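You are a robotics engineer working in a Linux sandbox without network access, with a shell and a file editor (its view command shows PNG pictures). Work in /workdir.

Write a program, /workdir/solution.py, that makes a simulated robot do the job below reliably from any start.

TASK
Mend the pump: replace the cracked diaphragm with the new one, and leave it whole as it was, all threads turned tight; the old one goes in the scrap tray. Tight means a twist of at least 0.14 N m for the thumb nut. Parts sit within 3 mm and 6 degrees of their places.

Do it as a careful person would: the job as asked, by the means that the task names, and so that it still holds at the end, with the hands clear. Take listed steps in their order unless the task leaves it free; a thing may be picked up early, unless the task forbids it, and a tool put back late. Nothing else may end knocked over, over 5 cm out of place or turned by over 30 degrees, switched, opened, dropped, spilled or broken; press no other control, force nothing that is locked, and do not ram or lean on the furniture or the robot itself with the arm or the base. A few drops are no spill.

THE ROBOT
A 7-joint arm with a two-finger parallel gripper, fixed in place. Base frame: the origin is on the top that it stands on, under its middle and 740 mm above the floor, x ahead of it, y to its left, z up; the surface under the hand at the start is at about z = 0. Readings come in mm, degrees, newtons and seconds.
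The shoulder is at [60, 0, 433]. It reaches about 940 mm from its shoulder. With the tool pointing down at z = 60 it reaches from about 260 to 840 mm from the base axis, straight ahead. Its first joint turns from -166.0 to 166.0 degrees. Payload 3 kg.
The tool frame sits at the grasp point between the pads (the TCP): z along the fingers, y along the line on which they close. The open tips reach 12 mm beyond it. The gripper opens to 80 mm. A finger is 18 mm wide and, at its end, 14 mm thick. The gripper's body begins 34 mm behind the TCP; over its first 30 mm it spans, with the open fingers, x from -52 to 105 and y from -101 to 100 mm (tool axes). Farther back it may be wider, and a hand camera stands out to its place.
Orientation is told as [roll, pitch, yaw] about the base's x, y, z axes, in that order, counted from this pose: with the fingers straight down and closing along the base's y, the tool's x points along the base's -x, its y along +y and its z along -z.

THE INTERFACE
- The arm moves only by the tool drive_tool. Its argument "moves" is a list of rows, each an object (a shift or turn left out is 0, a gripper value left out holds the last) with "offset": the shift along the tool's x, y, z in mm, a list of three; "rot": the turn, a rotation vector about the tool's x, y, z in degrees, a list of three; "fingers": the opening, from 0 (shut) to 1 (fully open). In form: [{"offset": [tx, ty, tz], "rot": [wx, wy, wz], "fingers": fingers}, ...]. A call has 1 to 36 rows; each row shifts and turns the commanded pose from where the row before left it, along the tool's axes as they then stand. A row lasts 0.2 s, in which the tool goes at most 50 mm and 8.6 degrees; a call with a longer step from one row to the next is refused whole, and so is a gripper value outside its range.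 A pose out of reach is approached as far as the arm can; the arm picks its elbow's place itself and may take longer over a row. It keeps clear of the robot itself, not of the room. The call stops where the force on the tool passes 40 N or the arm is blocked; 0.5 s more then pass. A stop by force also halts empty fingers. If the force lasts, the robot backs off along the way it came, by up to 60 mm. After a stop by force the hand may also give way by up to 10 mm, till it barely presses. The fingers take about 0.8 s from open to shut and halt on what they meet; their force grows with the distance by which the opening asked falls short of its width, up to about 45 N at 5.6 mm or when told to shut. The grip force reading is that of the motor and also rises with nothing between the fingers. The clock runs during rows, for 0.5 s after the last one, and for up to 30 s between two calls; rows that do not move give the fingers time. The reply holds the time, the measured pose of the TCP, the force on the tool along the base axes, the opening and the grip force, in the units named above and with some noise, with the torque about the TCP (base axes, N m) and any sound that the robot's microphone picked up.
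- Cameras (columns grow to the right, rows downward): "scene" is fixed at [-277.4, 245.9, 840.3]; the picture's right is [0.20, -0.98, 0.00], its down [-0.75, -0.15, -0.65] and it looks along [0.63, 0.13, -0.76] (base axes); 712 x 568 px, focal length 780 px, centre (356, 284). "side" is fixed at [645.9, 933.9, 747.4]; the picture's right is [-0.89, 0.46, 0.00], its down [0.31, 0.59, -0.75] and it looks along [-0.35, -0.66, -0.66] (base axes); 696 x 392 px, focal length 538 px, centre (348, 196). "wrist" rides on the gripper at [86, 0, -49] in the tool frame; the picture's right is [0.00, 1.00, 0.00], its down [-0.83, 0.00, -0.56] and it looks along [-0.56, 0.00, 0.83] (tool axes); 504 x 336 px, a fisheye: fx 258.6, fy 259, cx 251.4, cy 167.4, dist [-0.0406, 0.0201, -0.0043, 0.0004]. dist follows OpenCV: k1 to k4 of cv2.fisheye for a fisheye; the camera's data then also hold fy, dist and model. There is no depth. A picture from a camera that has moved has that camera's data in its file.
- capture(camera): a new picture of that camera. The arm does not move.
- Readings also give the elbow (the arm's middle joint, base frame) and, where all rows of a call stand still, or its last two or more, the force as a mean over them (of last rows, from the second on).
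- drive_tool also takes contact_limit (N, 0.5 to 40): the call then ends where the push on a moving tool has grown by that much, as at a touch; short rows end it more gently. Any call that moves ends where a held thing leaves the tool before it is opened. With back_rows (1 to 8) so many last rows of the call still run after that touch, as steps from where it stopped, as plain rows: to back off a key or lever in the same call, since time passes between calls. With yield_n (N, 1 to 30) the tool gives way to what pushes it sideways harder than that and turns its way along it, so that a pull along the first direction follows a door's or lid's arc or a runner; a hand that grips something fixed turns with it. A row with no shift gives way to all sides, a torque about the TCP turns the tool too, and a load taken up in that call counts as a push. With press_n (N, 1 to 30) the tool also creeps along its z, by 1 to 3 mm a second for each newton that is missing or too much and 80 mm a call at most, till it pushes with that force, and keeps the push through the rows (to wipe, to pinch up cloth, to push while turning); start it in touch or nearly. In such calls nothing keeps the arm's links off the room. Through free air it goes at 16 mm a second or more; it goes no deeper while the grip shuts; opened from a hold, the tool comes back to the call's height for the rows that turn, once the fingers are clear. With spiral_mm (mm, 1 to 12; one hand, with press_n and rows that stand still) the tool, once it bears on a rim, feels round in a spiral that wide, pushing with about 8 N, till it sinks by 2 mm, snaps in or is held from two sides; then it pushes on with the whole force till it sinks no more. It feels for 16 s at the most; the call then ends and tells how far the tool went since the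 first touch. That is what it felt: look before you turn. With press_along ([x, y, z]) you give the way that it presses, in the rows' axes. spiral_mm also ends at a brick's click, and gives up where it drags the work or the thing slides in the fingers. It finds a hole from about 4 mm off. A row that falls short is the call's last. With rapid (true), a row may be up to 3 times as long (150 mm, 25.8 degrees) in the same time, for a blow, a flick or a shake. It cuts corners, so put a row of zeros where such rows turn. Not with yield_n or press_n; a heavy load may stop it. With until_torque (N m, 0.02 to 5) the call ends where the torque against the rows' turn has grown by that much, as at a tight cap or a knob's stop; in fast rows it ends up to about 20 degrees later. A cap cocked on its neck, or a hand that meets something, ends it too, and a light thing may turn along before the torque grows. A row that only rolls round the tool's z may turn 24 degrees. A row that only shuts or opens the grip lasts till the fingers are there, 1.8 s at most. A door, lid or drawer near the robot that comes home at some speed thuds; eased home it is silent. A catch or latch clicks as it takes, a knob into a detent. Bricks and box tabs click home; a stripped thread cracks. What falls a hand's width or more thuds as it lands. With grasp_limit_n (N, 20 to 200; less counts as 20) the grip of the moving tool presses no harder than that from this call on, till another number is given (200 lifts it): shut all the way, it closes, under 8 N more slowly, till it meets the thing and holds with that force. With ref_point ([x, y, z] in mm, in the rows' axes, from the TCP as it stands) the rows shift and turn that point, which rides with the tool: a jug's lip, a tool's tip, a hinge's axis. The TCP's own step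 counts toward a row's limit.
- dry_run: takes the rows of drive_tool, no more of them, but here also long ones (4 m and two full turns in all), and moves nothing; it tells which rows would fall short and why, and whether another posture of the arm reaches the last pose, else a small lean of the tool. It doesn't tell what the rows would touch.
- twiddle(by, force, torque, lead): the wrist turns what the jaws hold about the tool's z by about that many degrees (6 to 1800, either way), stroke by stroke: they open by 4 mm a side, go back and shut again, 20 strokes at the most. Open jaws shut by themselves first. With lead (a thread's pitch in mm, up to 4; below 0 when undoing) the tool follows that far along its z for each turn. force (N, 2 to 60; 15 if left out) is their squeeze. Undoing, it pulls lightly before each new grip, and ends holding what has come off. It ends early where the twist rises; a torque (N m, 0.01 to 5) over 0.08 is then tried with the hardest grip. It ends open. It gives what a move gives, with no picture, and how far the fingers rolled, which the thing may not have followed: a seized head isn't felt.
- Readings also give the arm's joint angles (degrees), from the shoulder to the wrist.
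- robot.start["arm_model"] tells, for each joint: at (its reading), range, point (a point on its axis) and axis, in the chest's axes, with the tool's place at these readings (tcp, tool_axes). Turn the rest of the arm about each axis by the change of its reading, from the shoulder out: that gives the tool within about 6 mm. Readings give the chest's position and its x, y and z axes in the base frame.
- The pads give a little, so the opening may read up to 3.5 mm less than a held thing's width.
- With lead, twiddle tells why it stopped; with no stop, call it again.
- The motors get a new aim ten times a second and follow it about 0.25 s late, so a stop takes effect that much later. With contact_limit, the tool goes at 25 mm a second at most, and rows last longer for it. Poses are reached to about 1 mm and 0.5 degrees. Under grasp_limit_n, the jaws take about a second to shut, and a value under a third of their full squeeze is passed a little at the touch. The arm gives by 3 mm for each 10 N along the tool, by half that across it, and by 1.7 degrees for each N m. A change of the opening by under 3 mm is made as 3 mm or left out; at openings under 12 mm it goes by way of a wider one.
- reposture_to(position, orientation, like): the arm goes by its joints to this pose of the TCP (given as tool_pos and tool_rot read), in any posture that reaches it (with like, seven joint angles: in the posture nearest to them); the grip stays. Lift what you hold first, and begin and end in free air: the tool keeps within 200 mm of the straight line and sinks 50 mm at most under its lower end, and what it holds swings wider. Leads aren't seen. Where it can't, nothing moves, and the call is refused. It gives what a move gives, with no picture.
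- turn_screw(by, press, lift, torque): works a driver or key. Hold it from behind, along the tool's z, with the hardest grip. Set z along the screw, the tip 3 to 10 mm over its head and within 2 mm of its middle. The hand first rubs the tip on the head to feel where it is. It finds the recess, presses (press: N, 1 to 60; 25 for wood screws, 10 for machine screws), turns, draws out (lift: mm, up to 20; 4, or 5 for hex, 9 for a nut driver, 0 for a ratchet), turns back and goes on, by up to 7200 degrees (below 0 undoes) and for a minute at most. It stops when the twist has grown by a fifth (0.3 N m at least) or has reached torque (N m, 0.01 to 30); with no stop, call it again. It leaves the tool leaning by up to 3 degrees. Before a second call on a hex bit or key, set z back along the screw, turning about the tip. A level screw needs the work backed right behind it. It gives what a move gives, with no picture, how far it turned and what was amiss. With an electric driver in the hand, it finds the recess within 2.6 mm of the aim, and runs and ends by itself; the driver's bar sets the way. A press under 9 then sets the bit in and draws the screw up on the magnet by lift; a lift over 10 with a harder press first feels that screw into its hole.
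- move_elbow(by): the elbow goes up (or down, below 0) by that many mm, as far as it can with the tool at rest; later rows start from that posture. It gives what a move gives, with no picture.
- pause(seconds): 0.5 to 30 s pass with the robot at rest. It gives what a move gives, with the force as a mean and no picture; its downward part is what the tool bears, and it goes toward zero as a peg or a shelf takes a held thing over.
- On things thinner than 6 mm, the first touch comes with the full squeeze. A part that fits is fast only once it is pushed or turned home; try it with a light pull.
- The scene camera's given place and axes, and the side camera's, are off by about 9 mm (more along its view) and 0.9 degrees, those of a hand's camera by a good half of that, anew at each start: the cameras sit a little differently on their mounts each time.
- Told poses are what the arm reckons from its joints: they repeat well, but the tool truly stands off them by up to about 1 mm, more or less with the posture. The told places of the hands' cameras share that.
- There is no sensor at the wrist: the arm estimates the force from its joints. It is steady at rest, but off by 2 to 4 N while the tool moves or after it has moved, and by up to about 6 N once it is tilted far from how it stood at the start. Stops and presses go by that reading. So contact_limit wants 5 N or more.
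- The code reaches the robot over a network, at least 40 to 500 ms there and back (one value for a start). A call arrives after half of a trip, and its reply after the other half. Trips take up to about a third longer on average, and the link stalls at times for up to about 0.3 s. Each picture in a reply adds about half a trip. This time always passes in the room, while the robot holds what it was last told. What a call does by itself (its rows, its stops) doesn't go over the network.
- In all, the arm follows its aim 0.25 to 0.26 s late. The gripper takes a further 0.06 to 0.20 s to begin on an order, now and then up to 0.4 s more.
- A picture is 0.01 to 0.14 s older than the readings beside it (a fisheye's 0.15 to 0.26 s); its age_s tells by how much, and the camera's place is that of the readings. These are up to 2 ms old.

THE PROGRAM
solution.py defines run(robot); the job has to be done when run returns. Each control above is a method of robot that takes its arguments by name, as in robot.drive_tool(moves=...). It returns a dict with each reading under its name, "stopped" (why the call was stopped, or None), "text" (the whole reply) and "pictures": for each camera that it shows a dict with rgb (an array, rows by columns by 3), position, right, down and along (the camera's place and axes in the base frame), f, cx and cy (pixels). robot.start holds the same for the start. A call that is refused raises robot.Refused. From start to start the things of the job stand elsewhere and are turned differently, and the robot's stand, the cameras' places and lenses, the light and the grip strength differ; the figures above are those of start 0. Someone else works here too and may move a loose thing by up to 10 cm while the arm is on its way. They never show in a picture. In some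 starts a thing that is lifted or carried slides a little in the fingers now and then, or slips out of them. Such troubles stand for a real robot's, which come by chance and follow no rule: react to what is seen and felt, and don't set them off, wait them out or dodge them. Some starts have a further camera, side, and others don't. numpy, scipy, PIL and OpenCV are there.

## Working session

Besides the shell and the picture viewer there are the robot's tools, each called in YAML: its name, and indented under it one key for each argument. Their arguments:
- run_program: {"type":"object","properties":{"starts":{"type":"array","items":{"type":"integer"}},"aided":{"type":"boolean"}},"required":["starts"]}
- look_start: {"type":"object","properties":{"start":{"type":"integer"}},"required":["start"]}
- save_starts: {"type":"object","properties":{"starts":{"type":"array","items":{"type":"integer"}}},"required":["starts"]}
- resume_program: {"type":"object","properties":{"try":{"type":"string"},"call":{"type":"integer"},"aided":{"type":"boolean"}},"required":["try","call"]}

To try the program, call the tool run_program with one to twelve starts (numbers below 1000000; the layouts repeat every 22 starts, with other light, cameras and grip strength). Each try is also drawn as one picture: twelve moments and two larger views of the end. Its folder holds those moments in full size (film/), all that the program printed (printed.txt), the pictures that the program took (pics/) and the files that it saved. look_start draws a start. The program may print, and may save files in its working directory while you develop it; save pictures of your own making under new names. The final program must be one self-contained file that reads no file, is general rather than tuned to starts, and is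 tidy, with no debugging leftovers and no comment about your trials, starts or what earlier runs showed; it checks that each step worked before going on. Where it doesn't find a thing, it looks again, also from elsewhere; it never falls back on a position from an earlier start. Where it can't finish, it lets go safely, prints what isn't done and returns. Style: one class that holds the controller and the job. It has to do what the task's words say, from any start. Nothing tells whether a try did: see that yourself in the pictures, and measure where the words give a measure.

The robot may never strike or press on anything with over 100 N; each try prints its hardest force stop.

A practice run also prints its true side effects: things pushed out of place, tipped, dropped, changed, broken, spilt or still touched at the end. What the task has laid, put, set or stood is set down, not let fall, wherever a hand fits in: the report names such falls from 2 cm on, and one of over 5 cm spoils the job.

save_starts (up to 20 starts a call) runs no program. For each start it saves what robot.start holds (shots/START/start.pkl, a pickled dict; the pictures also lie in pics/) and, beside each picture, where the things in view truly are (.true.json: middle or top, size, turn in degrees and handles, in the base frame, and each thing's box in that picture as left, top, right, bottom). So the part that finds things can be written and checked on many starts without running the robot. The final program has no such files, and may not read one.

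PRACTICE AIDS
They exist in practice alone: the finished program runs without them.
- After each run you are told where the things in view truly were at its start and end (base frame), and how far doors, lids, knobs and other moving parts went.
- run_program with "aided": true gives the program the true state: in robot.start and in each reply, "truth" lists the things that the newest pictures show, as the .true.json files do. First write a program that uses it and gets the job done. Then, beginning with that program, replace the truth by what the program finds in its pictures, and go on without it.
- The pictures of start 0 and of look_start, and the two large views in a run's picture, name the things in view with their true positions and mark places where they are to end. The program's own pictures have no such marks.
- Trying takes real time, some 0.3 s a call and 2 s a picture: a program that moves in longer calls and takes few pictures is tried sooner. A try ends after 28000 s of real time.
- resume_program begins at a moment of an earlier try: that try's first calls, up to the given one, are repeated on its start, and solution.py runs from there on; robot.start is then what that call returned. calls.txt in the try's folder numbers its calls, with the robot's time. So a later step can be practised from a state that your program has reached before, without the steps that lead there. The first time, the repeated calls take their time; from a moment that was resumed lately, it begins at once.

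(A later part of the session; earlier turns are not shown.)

resume_program:
  try: "008_start5"
  call: 161
  aided: true

```text
start 5: the program ran to its end; ended at 385 s after 54 calls; force stops 2, the hardest at 50 N; side effects: dp nut0 is still touched; picture: runs/009_start5/film.png
truly, at the start (base frame, mm): new diaphragm middle [264.0, 51.0, 6.0], turned 179.0 degrees; valve plate middle [500.0, 25.0, 100.0], turned 0.0 degrees; seal ring middle [500.0, 15.0, 107.0], turned 0.0 degrees; pump head middle [500.0, 25.0, 121.0], turned 0.0 degrees; thumb nut middle [500.0, 55.0, 131.0], turned 0.0 degrees; thumb nut middle [465.0, -5.0, 131.0], turned 0.0 degrees; thumb nut middle [535.0, -5.0, 131.0], turned 0.0 degrees; cracked diaphragm middle [500.0, 25.0, 86.0], turned 0.0 degrees; scrap top [800.0, 65.0, 4.0], turned 3.0 degrees; leaflet middle [458.0, 295.0, 133.0], turned -9.0 degrees
truly, at the end (base frame, mm): new diaphragm middle [268.0, 47.0, 6.0], turned 179.0 degrees; valve plate middle [370.0, -95.0, 8.0], turned 0.0 degrees; seal ring middle [370.0, -104.0, 15.0], turned 0.0 degrees; pump head middle [500.0, 24.0, 92.0], turned 0.0 degrees; thumb nut middle [467.0, -3.0, 138.0], turned 17.0 degrees; thumb nut middle [670.0, -45.0, 13.0], turned -140.0 degrees; thumb nut middle [590.0, -160.0, 13.0], turned -152.0 degrees; cracked diaphragm middle [785.0, 74.0, 10.0], turned 0.0 degrees; scrap top [800.0, 65.0, 4.0], turned 3.0 degrees; leaflet middle [458.0, 295.0, 133.0], turned -9.0 degrees; scrap tray middle [800.0, 65.0, 14.0], turned 3.0 degrees
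over t 325.4 [549.4, 99.3, 143.8] [2.4, -0.2, 52.7] F [-1.2, -1.2, -1.6] T [-0.02, -0.21, 0.07] w 67.3 g 0.0 q7 -89.6 
new (2.5, 0) t 327.6 [549.2, 99.1, 134.0] [2.4, -0.2, 52.7] F [-1.3, -0.1, -2.4] T [0.05, 0.1, 0.17] w 67.3 g 0.1 q7 -90.1 
 seat t 330.5 [547.6, 100.1, 92.1] [2.4, -0.2, 52.6] F [0.1, -1.7, -1.9] T [0.28, 0.04, -0.02] w 67.3 g 0.0 q7 -91.8 
[([268.0, 47.0, 6.0], 179.0, 0)]
over t 343.1 [498.7, 15.7, 139.8] [-0.5, 0.7, 29.9] F [-0.6, -1.4, -0.4] T [0.15, 0.0, 0.11] w 0.0 g 29.4 q7 -78.9 
valve (-2, 0) t 345.3 [499.7, 15.8, 130.9] [-0.5, 0.6, 29.9] F [-1.3, -1.8, -0.3] T [0.18, -0.08, 0.16] w 0.0 g 30.2 q7 -79.6 
 seat t 347.6 [498.5, 15.1, 100.5] [-0.6, 0.6, 29.9] F [0.5, 0.2, -1.5] T [0.06, 0.28, -0.09] w 0.0 g 29.5 q7 -81.6 
[([370.0, -95.0, 8.0], 0.0, 0)] [([370.0, -104.0, 15.0], 0.0, 0)]
over t 362.5 [501.1, 15.6, 140.7] [-0.5, 0.6, 29.9] F [0.0, 0.9, -0.9] T [0.09, 0.09, 0.05] w 55.4 g 38.3 q7 -78.8 
head (0, 0) t 364.8 [501.2, 15.2, 131.1] [-0.5, 0.7, 29.9] F [-2.5, -0.9, -1.0] T [-0.04, 0.02, 0.24] w 55.4 g 39.1 q7 -79.3 
 seat t 366.2 [501.1, 15.4, 117.9] [-0.5, 0.7, 29.8] F [-3.4, -0.1, -0.4] T [-0.2, -0.05, 0.0] w 55.4 g 38.3 q7 -80.2 
[([500.0, 24.0, 92.0], 0.0, 0)]
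nut touch t 384.4 [466.9, -3.0, 148.7] [1.3, -1.2, -160.1] F [1.6, 1.2, -2.4] T [-0.07, 0.22, 0.11] w 24.1 g 39.4 q7 -209.3 
[([467.0, -3.0, 138.0], 17.0, 3), ([670.0, -45.0, 13.0], -140.0, 0), ([590.0, -160.0, 13.0], -152.0, 0)]
```

```bash
cd /workdir; d=$(ls -d runs/* | tail -1); echo $d; cut -c1-170 $d/printed.txt | head -20; tail -2 $d/calls.txt
```

```text
runs/009_start5
over t 325.4 [549.4, 99.3, 143.8] [2.4, -0.2, 52.7] F [-1.2, -1.2, -1.6] T [-0.02, -0.21, 0.07] w 67.3 g 0.0 q7 -89.6 
new (2.5, 0) t 327.6 [549.2, 99.1, 134.0] [2.4, -0.2, 52.7] F [-1.3, -0.1, -2.4] T [0.05, 0.1, 0.17] w 67.3 g 0.1 q7 -90.1 
 seat t 330.5 [547.6, 100.1, 92.1] [2.4, -0.2, 52.6] F [0.1, -1.7, -1.9] T [0.28, 0.04, -0.02] w 67.3 g 0.0 q7 -91.8 
[([268.0, 47.0, 6.0], 179.0, 0)]
over t 343.1 [498.7, 15.7, 139.8] [-0.5, 0.7, 29.9] F [-0.6, -1.4, -0.4] T [0.15, 0.0, 0.11] w 0.0 g 29.4 q7 -78.9 
valve (-2, 0) t 345.3 [499.7, 15.8, 130.9] [-0.5, 0.6, 29.9] F [-1.3, -1.8, -0.3] T [0.18, -0.08, 0.16] w 0.0 g 30.2 q7 -79.6 
 seat t 347.6 [498.5, 15.1, 100.5] [-0.6, 0.6, 29.9] F [0.5, 0.2, -1.5] T [0.06, 0.28, -0.09] w 0.0 g 29.5 q7 -81.6 
[([370.0, -95.0, 8.0], 0.0, 0)] [([370.0, -104.0, 15.0], 0.0, 0)]
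over t 362.5 [501.1, 15.6, 140.7] [-0.5, 0.6, 29.9] F [0.0, 0.9, -0.9] T [0.09, 0.09, 0.05] w 55.4 g 38.3 q7 -78.8 
head (0, 0) t 364.8 [501.2, 15.2, 131.1] [-0.5, 0.7, 29.9] F [-2.5, -0.9, -1.0] T [-0.04, 0.02, 0.24] w 55.4 g 39.1 q7 -79.3 
 seat t 366.2 [501.1, 15.4, 117.9] [-0.5, 0.7, 29.8] F [-3.4, -0.1, -0.4] T [-0.2, -0.05, 0.0] w 55.4 g 38.3 q7 -80.2 
[([500.0, 24.0, 92.0], 0.0, 0)]
nut touch t 384.4 [466.9, -3.0, 148.7] [1.3, -1.2, -160.1] F [1.6, 1.2, -2.4] T [-0.07, 0.22, 0.11] w 24.1 g 39.4 q7 -209.3 
[([467.0, -3.0, 138.0], 17.0, 3), ([670.0, -45.0, 13.0], -140.0, 0), ([590.0, -160.0, 13.0], -152.0, 0)]
214 384.4 s drive_tool
215 384.6 s capture
```

```bash
cd /workdir && ls -la . dev runs && cat dev/geom.py dev/solid.py dev/parts.py
```

```text
.:
total 48
drwxr-xr-x  8 agent agent 4096 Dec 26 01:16 .
drwxr-xr-x 22 root  root  4096 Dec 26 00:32 ..
drwxr-xr-x  2 agent agent 4096 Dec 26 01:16 dev
drwxr-xr-x  2 agent agent 4096 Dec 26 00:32 pics
drwxr-xr-x 15 agent agent 4096 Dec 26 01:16 runs
drwxr-xr-x 42 agent agent 4096 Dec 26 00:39 shots
-rw-r--r--  1 agent agent 8965 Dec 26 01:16 solution.py
drwxr-xr-x  3 agent agent 4096 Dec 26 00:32 start0
drwxr-xr-x  2 agent agent 4096 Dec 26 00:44 v

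dev:
total 52
drwxr-xr-x 2 agent agent 4096 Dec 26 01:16 .
drwxr-xr-x 8 agent agent 4096 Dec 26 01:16 ..
-rw-r--r-- 1 agent agent 4246 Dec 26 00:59 aid.py
-rw-r--r-- 1 agent agent 2991 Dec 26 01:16 base.py
-rw-r--r-- 1 agent agent 4198 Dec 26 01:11 geom.py
-rw-r--r-- 1 agent agent  880 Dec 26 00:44 mont.py
-rw-r--r-- 1 agent agent 1523 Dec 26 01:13 parts.py
-rw-r--r-- 1 agent agent 5745 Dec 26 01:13 solid.py
-rw-r--r-- 1 agent agent 1462 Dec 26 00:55 tools.py
-rw-r--r-- 1 agent agent 1927 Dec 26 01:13 vt.py

runs:
total 60
drwxr-xr-x 15 agent agent 4096 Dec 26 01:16 .
drwxr-xr-x  8 agent agent 4096 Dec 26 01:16 ..
drwxr-xr-x  4 agent agent 4096 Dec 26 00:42 003_start5
drwxr-xr-x  4 agent agent 4096 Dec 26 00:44 004_start5
drwxr-xr-x  4 agent agent 4096 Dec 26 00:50 005_start5
drwxr-xr-x  4 agent agent 4096 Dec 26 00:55 006_start5
drwxr-xr-x  4 agent agent 4096 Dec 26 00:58 007_start30
drwxr-xr-x  4 agent agent 4096 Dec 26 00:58 007_start8
drwxr-xr-x  4 agent agent 4096 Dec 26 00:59 008_start11
drwxr-xr-x  4 agent agent 4096 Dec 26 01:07 008_start13
drwxr-xr-x  4 agent agent 4096 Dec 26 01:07 008_start16
drwxr-xr-x  4 agent agent 4096 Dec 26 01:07 008_start2
drwxr-xr-x  4 agent agent 4096 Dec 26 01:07 008_start4
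drwxr-xr-x  4 agent agent 4096 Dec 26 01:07 008_start5
drwxr-xr-x  4 agent agent 4096 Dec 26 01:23 009_start5
import math
from types import SimpleNamespace as Record

import cv2
import numpy as np
from scipy import ndimage
from scipy.optimize import least_squares
from scipy.spatial.transform import Rotation

# ---------------------------------------------------------------- poses

UP = np.array([0.0, 0.0, 1.0])
FINGERS_DOWN = np.diag([-1.0, 1.0, -1.0])


def wrap(angle, period=360.0):
    return (angle + period / 2) % period - period / 2


def polar(radius, angle, z=0.0):
    return np.array([radius * math.cos(math.radians(angle)), radius * math.sin(math.radians(angle)), z])


def bearing(v):
    return math.degrees(math.atan2(v[1], v[0]))


def unit(v):
    return v / np.maximum(np.linalg.norm(v, axis=-1, keepdims=True), 1e-9)


def frame(place=(0, 0, 0), turn=(0, 0, 0)):
    """A 4 x 4 pose from a place and a rotation vector in degrees."""
    pose = np.eye(4)
    pose[:3, :3] = Rotation.from_rotvec(turn, degrees=True).as_matrix()
    pose[:3, 3] = place
    return pose


def level(place, yaw):
    return frame(place, (0, 0, yaw))


def hand_at(place, yaw, lean=0.0):
    """The tool pointing down; a positive lean tips the hand away from its camera's side."""
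    pose = level(place, yaw) @ frame(turn=(0, lean, 0))
    pose[:3, :3] = pose[:3, :3] @ FINGERS_DOWN
    return pose


def inverse(pose):
    out = np.eye(4)
    out[:3, :3] = pose[:3, :3].T
    out[:3, 3] = -pose[:3, :3].T @ pose[:3, 3]
    return out


def apply(pose, points):
    return np.asarray(points, float) @ pose[:3, :3].T + pose[:3, 3]


def shifted(pose, by):
    return frame(by) @ pose


def yaw_of(pose):
    return bearing(pose[:3, 1]) - 90.0


def tilt_of(pose):
    return math.degrees(math.acos(np.clip(pose[2, 2], -1, 1)))


def turn_between(a, b):
    """The rotation vector, in degrees and in a's axes, that turns a into b."""
    return Rotation.from_matrix(a[:3, :3].T @ b[:3, :3]).as_rotvec(degrees=True)


# ---------------------------------------------------------------- cameras

def make_view(picture):
    pose = np.eye(4)
    u, _, vt = np.linalg.svd(np.array([picture['right'], picture['down'], picture['along']], float).T)
    pose[:3, :3] = u @ vt
    pose[:3, 3] = picture['position']
    return Record(rgb=np.asarray(picture['rgb']), pose=pose, dist=picture.get('dist'),
                  focal=np.array([picture['f'], picture.get('fy', picture['f'])], float),
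                  centre=np.array([picture['cx'], picture['cy']], float))


def fisheye_gain(view, theta):
    k, t = view.dist, theta * theta
    return 1 + t * (k[0] + t * (k[1] + t * (k[2] + t * k[3])))


def to_pixels(view, q):
    """Pixels of points given in the camera's own axes."""
    if view.dist is None:
        return view.centre + view.focal * q[..., :2] / np.maximum(q[..., 2:], 1e-3)
    r = np.hypot(q[..., 0], q[..., 1]) + 1e-9
    theta = np.arctan2(r, q[..., 2])
    return view.centre + view.focal * q[..., :2] * (theta * fisheye_gain(view, theta) / r)[..., None]


def to_rays(view, pixels):
    """Unit rays, in the camera's own axes, through pixels."""
    m = (np.asarray(pixels, float) - view.centre) / view.focal
    if view.dist is None:
        return unit(np.concatenate([m, np.ones_like(m[..., :1])], -1))
    bent = theta = np.linalg.norm(m, axis=-1, keepdims=True) + 1e-9
    for _ in range(4):
        theta = bent / fisheye_gain(view, theta)
    return np.concatenate([m / bent * np.sin(theta), np.cos(theta)], -1)


def project(view, points):
    return to_pixels(view, apply(inverse(view.pose), points))


def on_plane(view, pixels, z):
    rays = to_rays(view, pixels) @ view.pose[:3, :3].T
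    eye = view.pose[:3, 3]
    return eye + rays * (z - eye[2]) / np.minimum(rays[..., 2:], -1e-3)


def sample(image, pixels):
    """Bilinear samples of an image at pixels of any shape; zero outside it."""
    flat = np.asarray(pixels, np.float32).reshape(-1, 2)
    count, width = len(flat), 1024
    grid = np.zeros((count // width + 1, width, 2), np.float32)
    grid.reshape(-1, 2)[:count] = flat
    out = cv2.remap(image, grid, None, cv2.INTER_LINEAR, borderMode=cv2.BORDER_CONSTANT)
    return out.reshape((-1,) + image.shape[2:])[:count].reshape(np.shape(pixels)[:-1] + image.shape[2:])
# ---------------------------------------------------------------- solids

PAINTS = ('bench', 'grey', 'hole', 'white', 'black', 'brown', 'brass', 'blue', 'orange', 'hand')


def rod(paint, place, radius, length, turn=(0, 0, 0)):
    return paint, frame(place, turn), (radius, radius, length), True


def block(paint, place, half_x, half_y, height, yaw=0.0):
    return paint, level(place, yaw), (half_x, half_y, height), False


def solid(pieces):
    """Rods and blocks, each rising along its own z, gathered into one body."""
    paints, poses, sizes, rounds = zip(*pieces)
    return Record(paint=np.array([PAINTS.index(p) for p in paints]), pose=np.array(poses),
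                  size=np.array(sizes, float), round=np.array(rounds))


def joined(placed):
    """One body from (body, pose) pairs."""
    return Record(paint=np.concatenate([b.paint for b, _ in placed]),
                  pose=np.concatenate([pose @ b.pose for b, pose in placed]),
                  size=np.concatenate([b.size for b, _ in placed]),
                  round=np.concatenate([b.round for b, _ in placed]))


def cast(body, eye, rays):
    """For each ray: the distance to the body, the piece that is hit (-1 for none) and whether on an end face."""
    axes = body.pose[:, :3, :3].astype(np.float32)
    start = np.einsum('mj,mjk->km', eye - body.pose[:, :3, 3], axes).astype(np.float32)
    step = [rays.astype(np.float32) @ axes[:, :, k].T + np.float32(1e-7) for k in range(3)]
    size = body.size.T.astype(np.float32)

    def slab(k, low, high):
        a, b = (low - start[k]) / step[k], (high - start[k]) / step[k]
        return np.minimum(a, b), np.maximum(a, b)

    with np.errstate(divide='ignore', invalid='ignore'):
        z_in, z_out = slab(2, 0, size[2])
        (x_in, x_out), (y_in, y_out) = slab(0, -size[0], size[0]), slab(1, -size[1], size[1])
        a = step[0] ** 2 + step[1] ** 2
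        middle = -(start[0] * step[0] + start[1] * step[1]) / a
        half = np.sqrt(size[0] ** 2 / a - ((start[0] * step[1] - start[1] * step[0]) / a) ** 2)
        side_in = np.where(body.round, middle - half, np.maximum(x_in, y_in))
        side_out = np.where(body.round, middle + half, np.minimum(x_out, y_out))
        enter = np.maximum(side_in, z_in)
        enter = np.where((enter < np.minimum(side_out, z_out)) & (enter > 0), enter, np.inf)
    piece = enter.argmin(1)
    each = np.arange(len(rays))
    distance = enter[each, piece]
    return distance, np.where(np.isfinite(distance), piece, -1), z_in[each, piece] > side_in[each, piece]


def outlines(body, eye, spacing):
    """Points along the rims, edges and silhouettes of every piece, with their directions and pieces."""
    points, tangents, owners = [], [], []

    def line(a, b):
        count = int(np.linalg.norm(np.subtract(b, a)) / spacing)
        part = (np.arange(count)[:, None] + 0.5) / max(count, 1)
        return a + part * np.subtract(b, a), np.tile(unit(np.subtract(b, a)), (count, 1))

    for k, (pose, (sx, sy, height), is_round) in enumerate(zip(body.pose, body.size, body.round)):
        levels = (height,) if height < 0.5 else (0.0, height)
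        if is_round:
            angle = np.linspace(0, 2 * np.pi, max(12, int(2 * np.pi * sx / spacing)), endpoint=False)
            ring = np.stack([np.cos(angle), np.sin(angle), 0 * angle], 1)
            curves = [(sx * ring + z * UP, ring[:, [1, 0, 2]] * [-1, 1, 0]) for z in levels]
            seen_from = apply(inverse(pose), eye)
            spread = math.degrees(math.acos(min(1.0, sx / max(math.hypot(*seen_from[:2]), 1e-6))))
            feet = [polar(sx, bearing(seen_from) + sign * spread) for sign in (-1, 1)]
        else:
            feet = [np.array([sx * i, sy * j, 0.0]) for i, j in ((1, 1), (-1, 1), (-1, -1), (1, -1))]
            curves = [line(feet[i - 1] + z * UP, feet[i] + z * UP) for i in range(4) for z in levels]
        curves += [line(foot, foot + height * UP) for foot in feet]
        points.append(apply(pose, np.concatenate([c[0] for c in curves])))
        tangents.append(np.concatenate([c[1] for c in curves]) @ pose[:3, :3].T)
        owners.append(np.full(len(points[-1]), k))
    return np.concatenate(points), np.concatenate(tangents), np.concatenate(owners)


def visible_edges(view, body, pose, around=()):
    """The edges of a body at a pose that a view shows as a change of paint, with the other bodies around it.

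    Each has a point in the body's frame, a pixel, the paint on its telling side and a normal away from that side.
    """
    eye = view.pose[:3, 3]
    scene = joined([(body, pose), *around])
    spacing = max(1.0, 2.5 * np.linalg.norm(pose[:3, 3] - eye) / view.focal[0])
    points, tangents, owner = outlines(joined([(body, pose)]), eye, spacing)
    pixels = project(view, points)
    along = unit(project(view, points + 0.2 * tangents) - pixels)
    normal = np.stack([-along[:, 1], along[:, 0]], 1)
    reach = np.linalg.norm(points - eye, axis=1)
    sides = [cast(scene, eye, to_rays(view, pixels + s * 0.6 * normal) @ view.pose[:3, :3].T) for s in (-1, 1)]
    (far_a, piece_a, _), (far_b, piece_b, _) = sides
    paint_a, paint_b = (np.where(p < 0, 0, scene.paint[p]) for p in (piece_a, piece_b))
    keep = ((piece_a == owner) & (far_b > reach - 1.5)) | ((piece_b == owner) & (far_a > reach - 1.5))
    keep &= (paint_a != paint_b) & (np.maximum(paint_a, paint_b) != PAINTS.index('hand'))
    keep &= np.all((pixels > 3) & (pixels < np.array(view.rgb.shape[1::-1]) - 4), axis=1)
    normal[paint_b > paint_a] *= -1
    return Record(point=apply(inverse(pose), points[keep]), pixel=pixels[keep], normal=normal[keep],
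                  paint=np.maximum(paint_a, paint_b)[keep], other=np.minimum(paint_a, paint_b)[keep], owner=owner[keep])


# ---------------------------------------------------------------- the pump's parts (mm; origin in the middle of the underside)

LUGS = (90.0, 210.0, 330.0)
STUD_CIRCLE = 40.0


def lugged(paint, height, lug_height, holes=True):
    pieces = [rod(paint, (0, 0, 0), 28.0, height)]
    for a in LUGS:
        pieces += [rod(paint, polar(STUD_CIRCLE, a), 7.5, lug_height), block(paint, polar(32, a), 6, 5, lug_height, a)]
        if holes:
            pieces.append(rod('hole', polar(STUD_CIRCLE, a, lug_height), 3.0, 0.05))
    return pieces


def diaphragm(paint):
    return solid(lugged(paint, 12, 12) + [rod('white', polar(15, a + 180, 12), 7.0, 0.3) for a in LUGS])


NUT = solid([rod('brass', (0, 0, 0), 5.5, 15), rod('brass', (0, 0, 15), 12.3, 11), rod('hole', (0, 0, 26), 2.6, 0.05)])
VALVE = solid(lugged('white', 14, 14) + [rod('orange', (0, 0, 14), 27, 3), rod('white', (0, 0, 17), 21, 0.05)]
              + [rod('black', polar(12, a + 180, 17), 5, 0.1) for a in LUGS])
HEAD = solid(lugged('black', 9, 9) + [rod('black', (0, 0, 9), 23, 11), rod('black', (0, 0, 20), 21.5, 3)]
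             + [rod('grey', (s * 22, 0, 16), 5.5, 24, (0, s * 90, 0)) for s in (-1, 1)])
MOTOR = solid([block('grey', (0, 0, 0), 70, 55, 5), rod('grey', (0, 0, 5), 36, 10), rod('black', (0, 0, 15), 29, 50)]
              + [(p, shifted(q, (0, 0, 65)), s, r) for p, q, s, r in lugged('grey', 15, 15, False)]
              + [rod('grey', polar(STUD_CIRCLE, a, 80), 2.5, 45) for a in LUGS])
OLD, NEW = diaphragm('brown'), diaphragm('blue')
```

```bash
cd /workdir && cat dev/base.py dev/aid.py dev/vt.py dev/tools.py dev/mont.py; cat solution.py | tail -80
```

```text
import numpy as np, cv2, math, pickle
from scipy.spatial.transform import Rotation as Rot
R0 = np.diag([-1.0, 1.0, -1.0])
def rmat(rpy): return Rot.from_euler('xyz', rpy, degrees=True).as_matrix() @ R0
def down(yaw): return rmat([0, 0, yaw])
def rz(a): return Rot.from_euler('z', a, degrees=True).as_matrix()
class Arm:
    def __init__(s, robot):
        s.r = robot; s.last = robot.start; s.shots=[]
        s.p = np.array(s.last['tool_pos'], float); s.R = rmat(s.last['tool_rot'])
    def pose(s): return np.array(s.last['tool_pos'], float), rmat(s.last['tool_rot'])
    def show(s, tag=''):
        l=s.last
        print(tag, 't',l['time'], l['tool_pos'], l['tool_rot'], 'F',l['ft_force'], 'T',l['wrist_torque'], 'w',l['gripper_width'], 'g',l['grip_force'], 'q7',l['joint angles'][6], (l['stopped'] or '')[:50])
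    def rows(s, p, R, step=40., turn=8., n=None):
        p0, R0_ = s.p, s.R
        rv = Rot.from_matrix(R0_.T @ R).as_rotvec()
        n = n or max(1, int(math.ceil(max(np.linalg.norm(p-p0)/step, np.degrees(np.linalg.norm(rv))/turn))))
        out=[]
        for i in range(n):
            Ri = R0_ @ Rot.from_rotvec(rv*i/n).as_matrix()
            out.append({'offset': [float(v) for v in Ri.T@(p-p0)/n], 'rot': [float(v) for v in np.degrees(rv)/n]})
        return out
    def go(s, p, R=None, step=40., turn=8., w=None, **kw):
        if R is None: R = s.R
        rows = s.rows(np.array(p,float), R, step, turn)
        if w is not None:
            for r in rows: r['fingers']=w/80.
        for i in range(0,len(rows),36):
            s.D(rows[i:i+36], **kw)
            if s.last['stopped']: break
        return s.last
    def D(s, rows, **kw):
        s.last = s.r.drive_tool(moves=rows, **kw)
        for r in rows:
            s.p = s.p + s.R@np.array(r.get('offset',[0,0,0]),float); s.R = s.R@Rot.from_rotvec(r.get('rot',[0,0,0]),degrees=True).as_matrix()
        if s.last['stopped'] or 'press_n' in kw or 'yield_n' in kw: s.p,s.R=s.pose()
        return s.last
    def extra(s): return s.last['text'].split('chest axes')[-1].split('\n',1)[1:] 
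    def grip(s,w,**kw):
        s.last = s.r.drive_tool(moves=[{'fingers':w/80.}], **kw); return s.last
    def cap(s, cam='wrist', tag=''):
        c = s.r.capture(camera=cam)
        s.shots.append(dict(tag=tag,cam=cam,pic=c['pictures'][cam],pos=s.last['tool_pos'],rot=s.last['tool_rot'],w=s.last['gripper_width'],truth=c.get('truth')))
        s.c=c; return c['pictures'][cam]
    def save(s): pickle.dump(s.shots, open('shots.pkl','wb'))
    def lookat(s, target, az, el, dist):
        """camera at dist from target, at azimuth az and elevation el"""
        a,e=np.radians([az,el]); d=np.array([np.cos(a)*np.cos(e),np.sin(a)*np.cos(e),np.sin(e)])
        along=-d; right=np.array([np.sin(a),-np.cos(a),0.]); dn=np.cross(along,right)
        C=np.array([[0,1,0],[-0.8269,0,-0.5623],[-0.5623,0,0.8269]])
        R=np.array([right,dn,along]).T@C
        return np.array(target)+dist*d-R@np.array([86,0,-49.]), R
import time
def wrap(a): return (a+180)%360-180
class Aid(Arm):
    def setup(s, c=None, psi=None, nd=None, tray=None):
        T=s.r.start.get('truth') or []
        g=lambda n:[t for t in T if t['name']==n]
        if c is None:
            c=np.mean([t['centre'][:2] for t in g('thumb nut')],0); psi=g('pump head')[0]['yaw']
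            nd=g('new diaphragm')[0]; nd=(nd['centre'][:2],nd['yaw'])
        s.c0=np.array([*c,0.]); s.psi=psi
        s.nd=np.array([*nd[0],0.])-rz(nd[1])@[0,9.75,0]; s.ndyaw=nd[1]
        s.studs=[s.W(40*np.cos(a),40*np.sin(a)) for a in np.radians([90,210,330])]
        cand=[s.W(x,y) for x in range(-300,301,10) for y in (-175,-120,-60)]
        cand=[p for p in cand if np.linalg.norm(p-s.c0)>172 and np.linalg.norm(p-s.nd)>110 and 300<np.linalg.norm(p[:2]-[60,0])<700 and (p[0]>290 or p[1]>340) and np.linalg.norm(p-s.W(300,50))>150]
        cand.sort(key=lambda p:np.linalg.norm(p-s.c0))
        s.park=[]; rad=[55,55,30,30,30]
        for r in rad:
            s.park.append(next(p for p in cand if all(np.linalg.norm(p-q)>r+rq for q,rq in zip(s.park,rad))))
    def W(s,x,y,z=0): return s.c0+rz(s.psi)@np.array([x,y,z],float)
    def az(s,p): return np.degrees(np.arctan2(p[1],p[0]-60))
    def yaw(s):
        y=np.degrees(np.arctan2(-s.R[1,0],-s.R[0,0])); m=s.az(s.p)+45
        return m+wrap(y-m)
    def to(s,p,yaw,w=None,step=45,**kw):
        p=np.array(p,float); y0=s.yaw(); m=s.az(p)+45; yaw=m+wrap(yaw-m)
        n=max(1,int(math.ceil(abs(yaw-y0)/170))); p0=s.p
        for i in range(1,n+1): s.go(p0+(p-p0)*i/n,down(y0+(yaw-y0)*i/n),w=w,step=step,turn=8.4,**kw)
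    def tr(s,name): return [(t['centre'],t['yaw'],t['tilt']) for t in s.last['truth'] if t['name']==name]
    def look(s,tag): s.cap('wrist',tag); s.last['truth']=s.c['truth']
    def pick_yaw(s,p,opts):
        m=s.az(p)+30; return min(opts,key=lambda y:abs(wrap(y-m)))
Z=lambda z:np.array([0,0,z],float)
def disassemble(a):
    a.to(a.c0+Z(260),a.az(a.c0)); a.look('over')
    for y in (-90,30,150):
        a.to(a.c0+Z(185),a.az(a.c0)+y); a.look('cal')
    for k,st in enumerate(a.studs):
        y0=a.az(st)+45-156
        a.to(st+Z(175),y0,w=34); a.look('nut'); a.to(st+Z(144.5),y0,step=12)
        for i in range(10):
            rows=[{'fingers':0}]+[{'rot':[0,0,-24],'offset':[0,0,-0.8*24/360]}]*13+[{}]
            back=[{'fingers':33/80}]+[{'rot':[0,0,24]}]*13+[{}]
            if i<6: a.D(rows+back)
            else:
                a.D(rows+[{'offset':[0,0,-1.5]}]*2+[{},{}]); a.show('pull')
                if a.last['ft_force'][2]>-6: break
                a.D([{'offset':[0,0,1.5]}]*2+back)
        a.to(a.p+Z(35),a.yaw(),step=10); a.look('nutheld'); 
        pk=a.park[2+k]; y=a.az(pk)+45
        a.to(pk+Z(190),y); a.to(pk+Z(35),y); a.look('nutlow'); a.to(pk+Z(20),y,step=2,contact_limit=6); a.show('nutdown')
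        a.grip(40); a.to(pk+Z(60),y); a.look('nutparked'); print(a.tr('thumb nut')); a.to(pk+Z(190),y)
    for name,z,zb,opts,pk in (('pump head',124,109,(30,150,210,330),a.park[0]),('valve plate',106,92,(30,90,150,210,270,330),a.park[1]),('cracked diaphragm',94,80,(30,90,150,210,270,330),None)):
        y=a.pick_yaw(a.c0,[a.psi+o for o in opts])
        a.to(a.c0+Z(175),y+60,w=70); a.look(name)
        a.to(a.c0+Z(175),y); a.look(name)
        a.to(a.c0+Z(140),y); a.look(name)
        a.to(a.c0+Z(z),y,step=5,contact_limit=10); a.show('at '+name); a.look(name+' at')
        a.grip(0); a.show('grip'); a.look(name+' gripped')
        a.to(a.c0+Z(z+10),y,step=2,contact_limit=25); a.show('lift'); 
        a.to(a.c0+Z(z+138-zb),y,step=4,contact_limit=25); a.show('lift'); a.look(name+' held');print(a.tr(name),a.tr('seal ring'))
        a.to(a.c0+Z(190),y); a.look(name+' high')
        zf=0
        if pk is None:
            pk=a.W(285,50); zf=4
        a.to(pk+Z(190),y); a.to(pk+Z(z-zb+8+zf),y); a.look(name+' low'); a.to(pk+Z(z-zb-6),y,step=2,contact_limit=6); a.show('down')
        a.grip(70); a.to(pk+Z(60),y); a.look(name+' parked'); print(a.tr(name),a.tr('seal ring')); a.to(pk+Z(110),y); a.look(name+' parked'); a.to(pk+Z(190),y)
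    for dy in (0,60,120):
        a.to(a.c0+Z(175),y+dy); a.look('bare'); a.to(a.c0+Z(145),y+dy); a.look('bare'); a.to(a.c0+Z(175),y+dy)
    a.cap('scene','end')
import pickle,numpy as np,cv2,sys
from mont import mont
from tools import load,pump_true
exec(open('/workdir/dev/geom.py').read()); exec(open('/workdir/dev/solid.py').read()); exec(open('/workdir/dev/parts.py').read())
np.set_printoptions(precision=2,suppress=True,linewidth=160)
def rectify(v,pose,half,res,gamma=0.7):
    """top-down picture of the plane z=0 of pose"""
    g=np.arange(-half,half+1e-6,res); X,Y=np.meshgrid(g,-g)
    im=sample(cv2.resize(v.rgb,None,fx=4,fy=4,interpolation=cv2.INTER_CUBIC),project(v,apply(pose,np.stack([X,Y,0*X],-1)))*4+1.5)
    return (255*(im/255.)**gamma).astype(np.uint8)
def overlay(v,items,around=(),sc=4,margin=15,gamma=0.7):
    im=cv2.resize((255*(v.rgb/255.)**gamma).astype(np.uint8),None,fx=sc,fy=sc,interpolation=cv2.INTER_CUBIC); P=[]
    for i,(b,p) in enumerate(items):
        e=visible_edges(v,b,p,[it for j,it in enumerate(items) if j!=i]+list(around)); P.append(e.pixel)
        for u in e.pixel: cv2.circle(im,(int(round((u[0]+.5)*sc-.5)),int(round((u[1]+.5)*sc-.5))),1,(0,255,0),-1)
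    P=np.concatenate(P)
    if not len(P): return im
    a=np.maximum(P.min(0)-margin,0).astype(int)*sc; b=(P.max(0)+margin).astype(int)*sc
    return im[a[1]:b[1],a[0]:b[0]].copy()
CAL={5:[-0.74,-2.94,-2.99,0.25,0.25,0.15,0.58,0.11,0.21],2:[2.85,4.15,-12.84,-0.52,-0.58,-0.53,0.08,-0.18,0.24],16:[2.96,-2.2,-2.61,1.1,-0.57,-0.32,0.54,0.67,0.07],4:[0.76,3.7,-0.37,-0.35,-0.5,0.37,-0.16,0.08,0.13]}
def run8(st):
    x=np.array(CAL[st]); S=pickle.load(open(f'/workdir/runs/008_start{st}/shots.pkl','rb')); d,T=load(st); c,psi=pump_true(T)
    P=level([c[0]+x[6],c[1]+x[7],0],psi+x[8]); V=[]
    for s in S:
        v=make_view(s['pic']); v.pose=v.pose@frame(x[:3],x[3:6]); v.tag=s['tag']; v.w=s['w']
        v.tool=np.eye(4); v.tool[:3,:3]=Rotation.from_euler('xyz',s['rot'],degrees=True).as_matrix()@FINGERS_DOWN; v.tool[:3,3]=s['pos']; v.truth=s['truth']; V.append(v)
    return V,P,T
import pickle,json,glob,numpy as np,cv2
from mont import mont
def load(s):
    d=pickle.load(open(f'/workdir/shots/{s}/start.pkl','rb'))
    T={}
    for f in glob.glob(f'/workdir/shots/{s}/pics/*.true.json'):
        for t in json.load(open(f))['things']:
            T.setdefault(t['name'],{})[tuple(t.get('centre',t.get('top')))]=t
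    T={k:list(v.values()) for k,v in T.items()}
    return d,T
def pump_true(T):
    h=T['pump head'][0]; y=np.radians(h['yaw'])
    if len(T['thumb nut'])==3: c=np.mean([t['centre'][:2] for t in T['thumb nut']],0)
    else: c=np.array(h['centre'][:2])-9.75*np.array([-np.sin(y),np.cos(y)])
    return c,h['yaw']
def project(p,X):
    C=np.array([p['right'],p['down'],p['along']]); q=(X-np.array(p['position']))@C.T
    if p.get('model')=='fisheye':
        r=np.hypot(q[...,0],q[...,1])+1e-9; th=np.arctan2(r,q[...,2]); k=p['dist']; t2=th*th
        d=th*(1+t2*(k[0]+t2*(k[1]+t2*(k[2]+t2*k[3]))))/r
        return np.stack([p['cx']+p['f']*d*q[...,0],p['cy']+p['fy']*d*q[...,1]],-1)
    z=np.maximum(q[...,2],1e-3)
    return np.stack([p['cx']+p['f']*q[...,0]/z,p['cy']+p['f']*q[...,1]/z],-1)
def ortho(p,c,yaw,xr,yr,res,z=0):
    xs=np.arange(xr[0],xr[1],res); ys=np.arange(yr[1],yr[0],-res); X,Y=np.meshgrid(xs,ys); a=np.radians(yaw)
    W=np.stack([c[0]+X*np.cos(a)-Y*np.sin(a),c[1]+X*np.sin(a)+Y*np.cos(a),0*X+z],-1)
    uv=project(p,W).astype(np.float32)
    return cv2.remap(p['rgb'],uv[...,0],uv[...,1],cv2.INTER_CUBIC)
import sys,pickle,cv2,numpy as np
def mont(ims,cols,out):
    h=max(i.shape[0] for i in ims); w=max(i.shape[1] for i in ims)
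    ims=[np.pad(i,((0,h-i.shape[0]),(0,w-i.shape[1]),(0,0))) for i in ims]
    while len(ims)%cols: ims.append(np.zeros_like(ims[0]))
    cv2.imwrite(out,np.vstack([np.hstack(ims[r:r+cols]) for r in range(0,len(ims),cols)])[:,:,::-1])
if __name__=='__main__':
    S=pickle.load(open(sys.argv[1]+'/shots.pkl','rb'))
    idx=eval(sys.argv[2]); sc=float(sys.argv[3]); cols=int(sys.argv[4])
    crop=eval(sys.argv[5]) if len(sys.argv)>5 else None
    ims=[]
    for i in idx:
        im=S[i]['pic']['rgb']
        if crop: im=im[crop[1]:crop[3],crop[0]:crop[2]]
        im=cv2.resize(im,None,fx=sc,fy=sc,interpolation=cv2.INTER_CUBIC)
        cv2.putText(im,f"{i} {S[i].get('tag','')}",(5,20),0,0.6,(255,255,0),2); ims.append(im)
    mont(ims,cols,'v/m.png')
    def W(s,x,y,z=0): return s.c0+rz(s.psi)@np.array([x,y,z],float)
    def az(s,p): return np.degrees(np.arctan2(p[1],p[0]-60))
    def yaw(s):
        y=np.degrees(np.arctan2(-s.R[1,0],-s.R[0,0])); m=s.az(s.p)+45
        return m+wrap(y-m)
    def to(s,p,yaw,w=None,step=45,**kw):
        p=np.array(p,float); y0=s.yaw(); m=s.az(p)+45; yaw=m+wrap(yaw-m)
        n=max(1,int(math.ceil(abs(yaw-y0)/170))); p0=s.p
        for i in range(1,n+1): s.go(p0+(p-p0)*i/n,down(y0+(yaw-y0)*i/n),w=w,step=step,turn=8.4,**kw)
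    def tr(s,name): return [(t['centre'],t['yaw'],t['tilt']) for t in s.last['truth'] if t['name']==name]
    def look(s,tag): s.cap('wrist',tag); s.last['truth']=s.c['truth']
    def pick_yaw(s,p,opts):
        m=s.az(p)+30; return min(opts,key=lambda y:abs(wrap(y-m)))
Z=lambda z:np.array([0,0,z],float)
def disassemble(a):
    a.to(a.c0+Z(260),a.az(a.c0)); a.look('over')
    for y in (-90,30,150):
        a.to(a.c0+Z(185),a.az(a.c0)+y); a.look('cal')
    for k,st in enumerate(a.studs):
        y0=a.az(st)+45-156
        a.to(st+Z(175),y0,w=34); a.look('nut'); a.to(st+Z(144.5),y0,step=12)
        for i in range(10):
            rows=[{'fingers':0}]+[{'rot':[0,0,-24],'offset':[0,0,-0.8*24/360]}]*13+[{}]
            back=[{'fingers':33/80}]+[{'rot':[0,0,24]}]*13+[{}]
            if i<6: a.D(rows+back)
            else:
                a.D(rows+[{'offset':[0,0,-1.5]}]*2+[{},{}]); a.show('pull')
                if a.last['ft_force'][2]>-6: break
                a.D([{'offset':[0,0,1.5]}]*2+back)
        a.to(a.p+Z(35),a.yaw(),step=10); a.look('nutheld'); 
        pk=a.park[2+k]; y=a.az(pk)+45
        a.to(pk+Z(190),y); a.to(pk+Z(35),y); a.look('nutlow'); a.to(pk+Z(20),y,step=2,contact_limit=6); a.show('nutdown')
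        a.grip(40); a.to(pk+Z(60),y); a.look('nutparked'); print(a.tr('thumb nut')); a.to(pk+Z(190),y)
    for name,z,zb,opts,pk in (('pump head',124,109,(30,150,210,330),a.park[0]),('valve plate',106,92,(30,90,150,210,270,330),a.park[1]),('cracked diaphragm',94,80,(30,90,150,210,270,330),None)):
        y=a.pick_yaw(a.c0,[a.psi+o for o in opts])
        a.to(a.c0+Z(175),y+60,w=70); a.look(name)
        a.to(a.c0+Z(175),y); a.look(name)
        a.to(a.c0+Z(140),y); a.look(name)
        a.to(a.c0+Z(z),y,step=5,contact_limit=10); a.show('at '+name); a.look(name+' at')
        a.grip(0); a.show('grip'); a.look(name+' gripped')
        a.to(a.c0+Z(z+10),y,step=2,contact_limit=25); a.show('lift'); 
        a.to(a.c0+Z(z+138-zb),y,step=4,contact_limit=25); a.show('lift'); a.look(name+' held');print(a.tr(name),a.tr('seal ring'))
        a.to(a.c0+Z(190),y); a.look(name+' high')
        zf=0
        if pk is None:
            pk=a.W(285,50); zf=4
        a.to(pk+Z(190),y); a.to(pk+Z(z-zb+8+zf),y); a.look(name+' low'); a.to(pk+Z(z-zb-6),y,step=2,contact_limit=6); a.show('down')
        a.grip(70); a.to(pk+Z(60),y); a.look(name+' parked'); print(a.tr(name),a.tr('seal ring')); a.to(pk+Z(110),y); a.look(name+' parked'); a.to(pk+Z(190),y)
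    for dy in (0,60,120):
        a.to(a.c0+Z(175),y+dy); a.look('bare'); a.to(a.c0+Z(145),y+dy); a.look('bare'); a.to(a.c0+Z(175),y+dy)
    a.cap('scene','end')
def run(robot):
    a=Aid(robot); a.last=robot.drive_tool(moves=[{}]); a.p,a.R=a.pose()
    a.setup([500,15],0.0,([264,51],179))
    def pick(p,z,y,w,name):
        a.to(np.array([*p[:2],190]),y,w=w); a.to(np.array([*p[:2],z+50]),y); a.look(name+' before'); a.to(np.array([*p[:2],z]),y,step=8); a.grip(0); a.to(np.array([*p[:2],175]),y)
    def insert(zb,dz,y,off,name):
        c=a.c0+[*off,0]
        a.to(c+Z(175),y); a.to(c+Z(128+dz),y); a.look(name+' over'); a.show('over')
        a.to(c+Z(118+dz),y,step=1.5,contact_limit=8); a.show(f'{name} {off}')
        if a.last['stopped']: a.to(a.p+Z(8),y); return False
        a.to(c+Z(zb+dz-4),y,step=4,contact_limit=10); a.show(' seat'); return True
    try:
        pick(a.nd,13.5,29,70,'new')
        for off in ((2.5,0),(0,2),(1.5,0),(0,1),(0,0)):
            if insert(80,13.5,30,off,'new'): break
        a.grip(68); a.to(a.c0+Z(175),30); a.look('new in'); print(a.tr('new diaphragm'))
        pick([370.3,-104.6],13.5,30,70,'valve')
        for off in ((-2,0),(0,-1.5),(0,0)):
            if insert(92,13.5,30,off,'valve'): break
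        a.grip(68); a.to(a.c0+Z(175),30); a.look('valve in'); print(a.tr('valve plate'),a.tr('seal ring'))
        pick([500,-160],13.5,30,70,'head')
        for off in ((0,0),(0.7,0),(-0.7,0)):
            if insert(109,13.5,30,off,'head'): break
        a.grip(68); a.to(a.c0+Z(175),30); a.look('head in'); print(a.tr('pump head'))
        st=a.studs[1]; y0=a.az(st)+45+156
        pick([631,-105],23.5,a.az([631,-105])+45,40,'nut')
        a.to(st+Z(175),y0); a.to(st+Z(153),y0); a.look('nut over')
        a.to(st+Z(140),y0,step=1.5,contact_limit=6); a.show('nut touch'); a.look('nut on'); print(a.tr('thumb nut'))
    finally: a.save()
```

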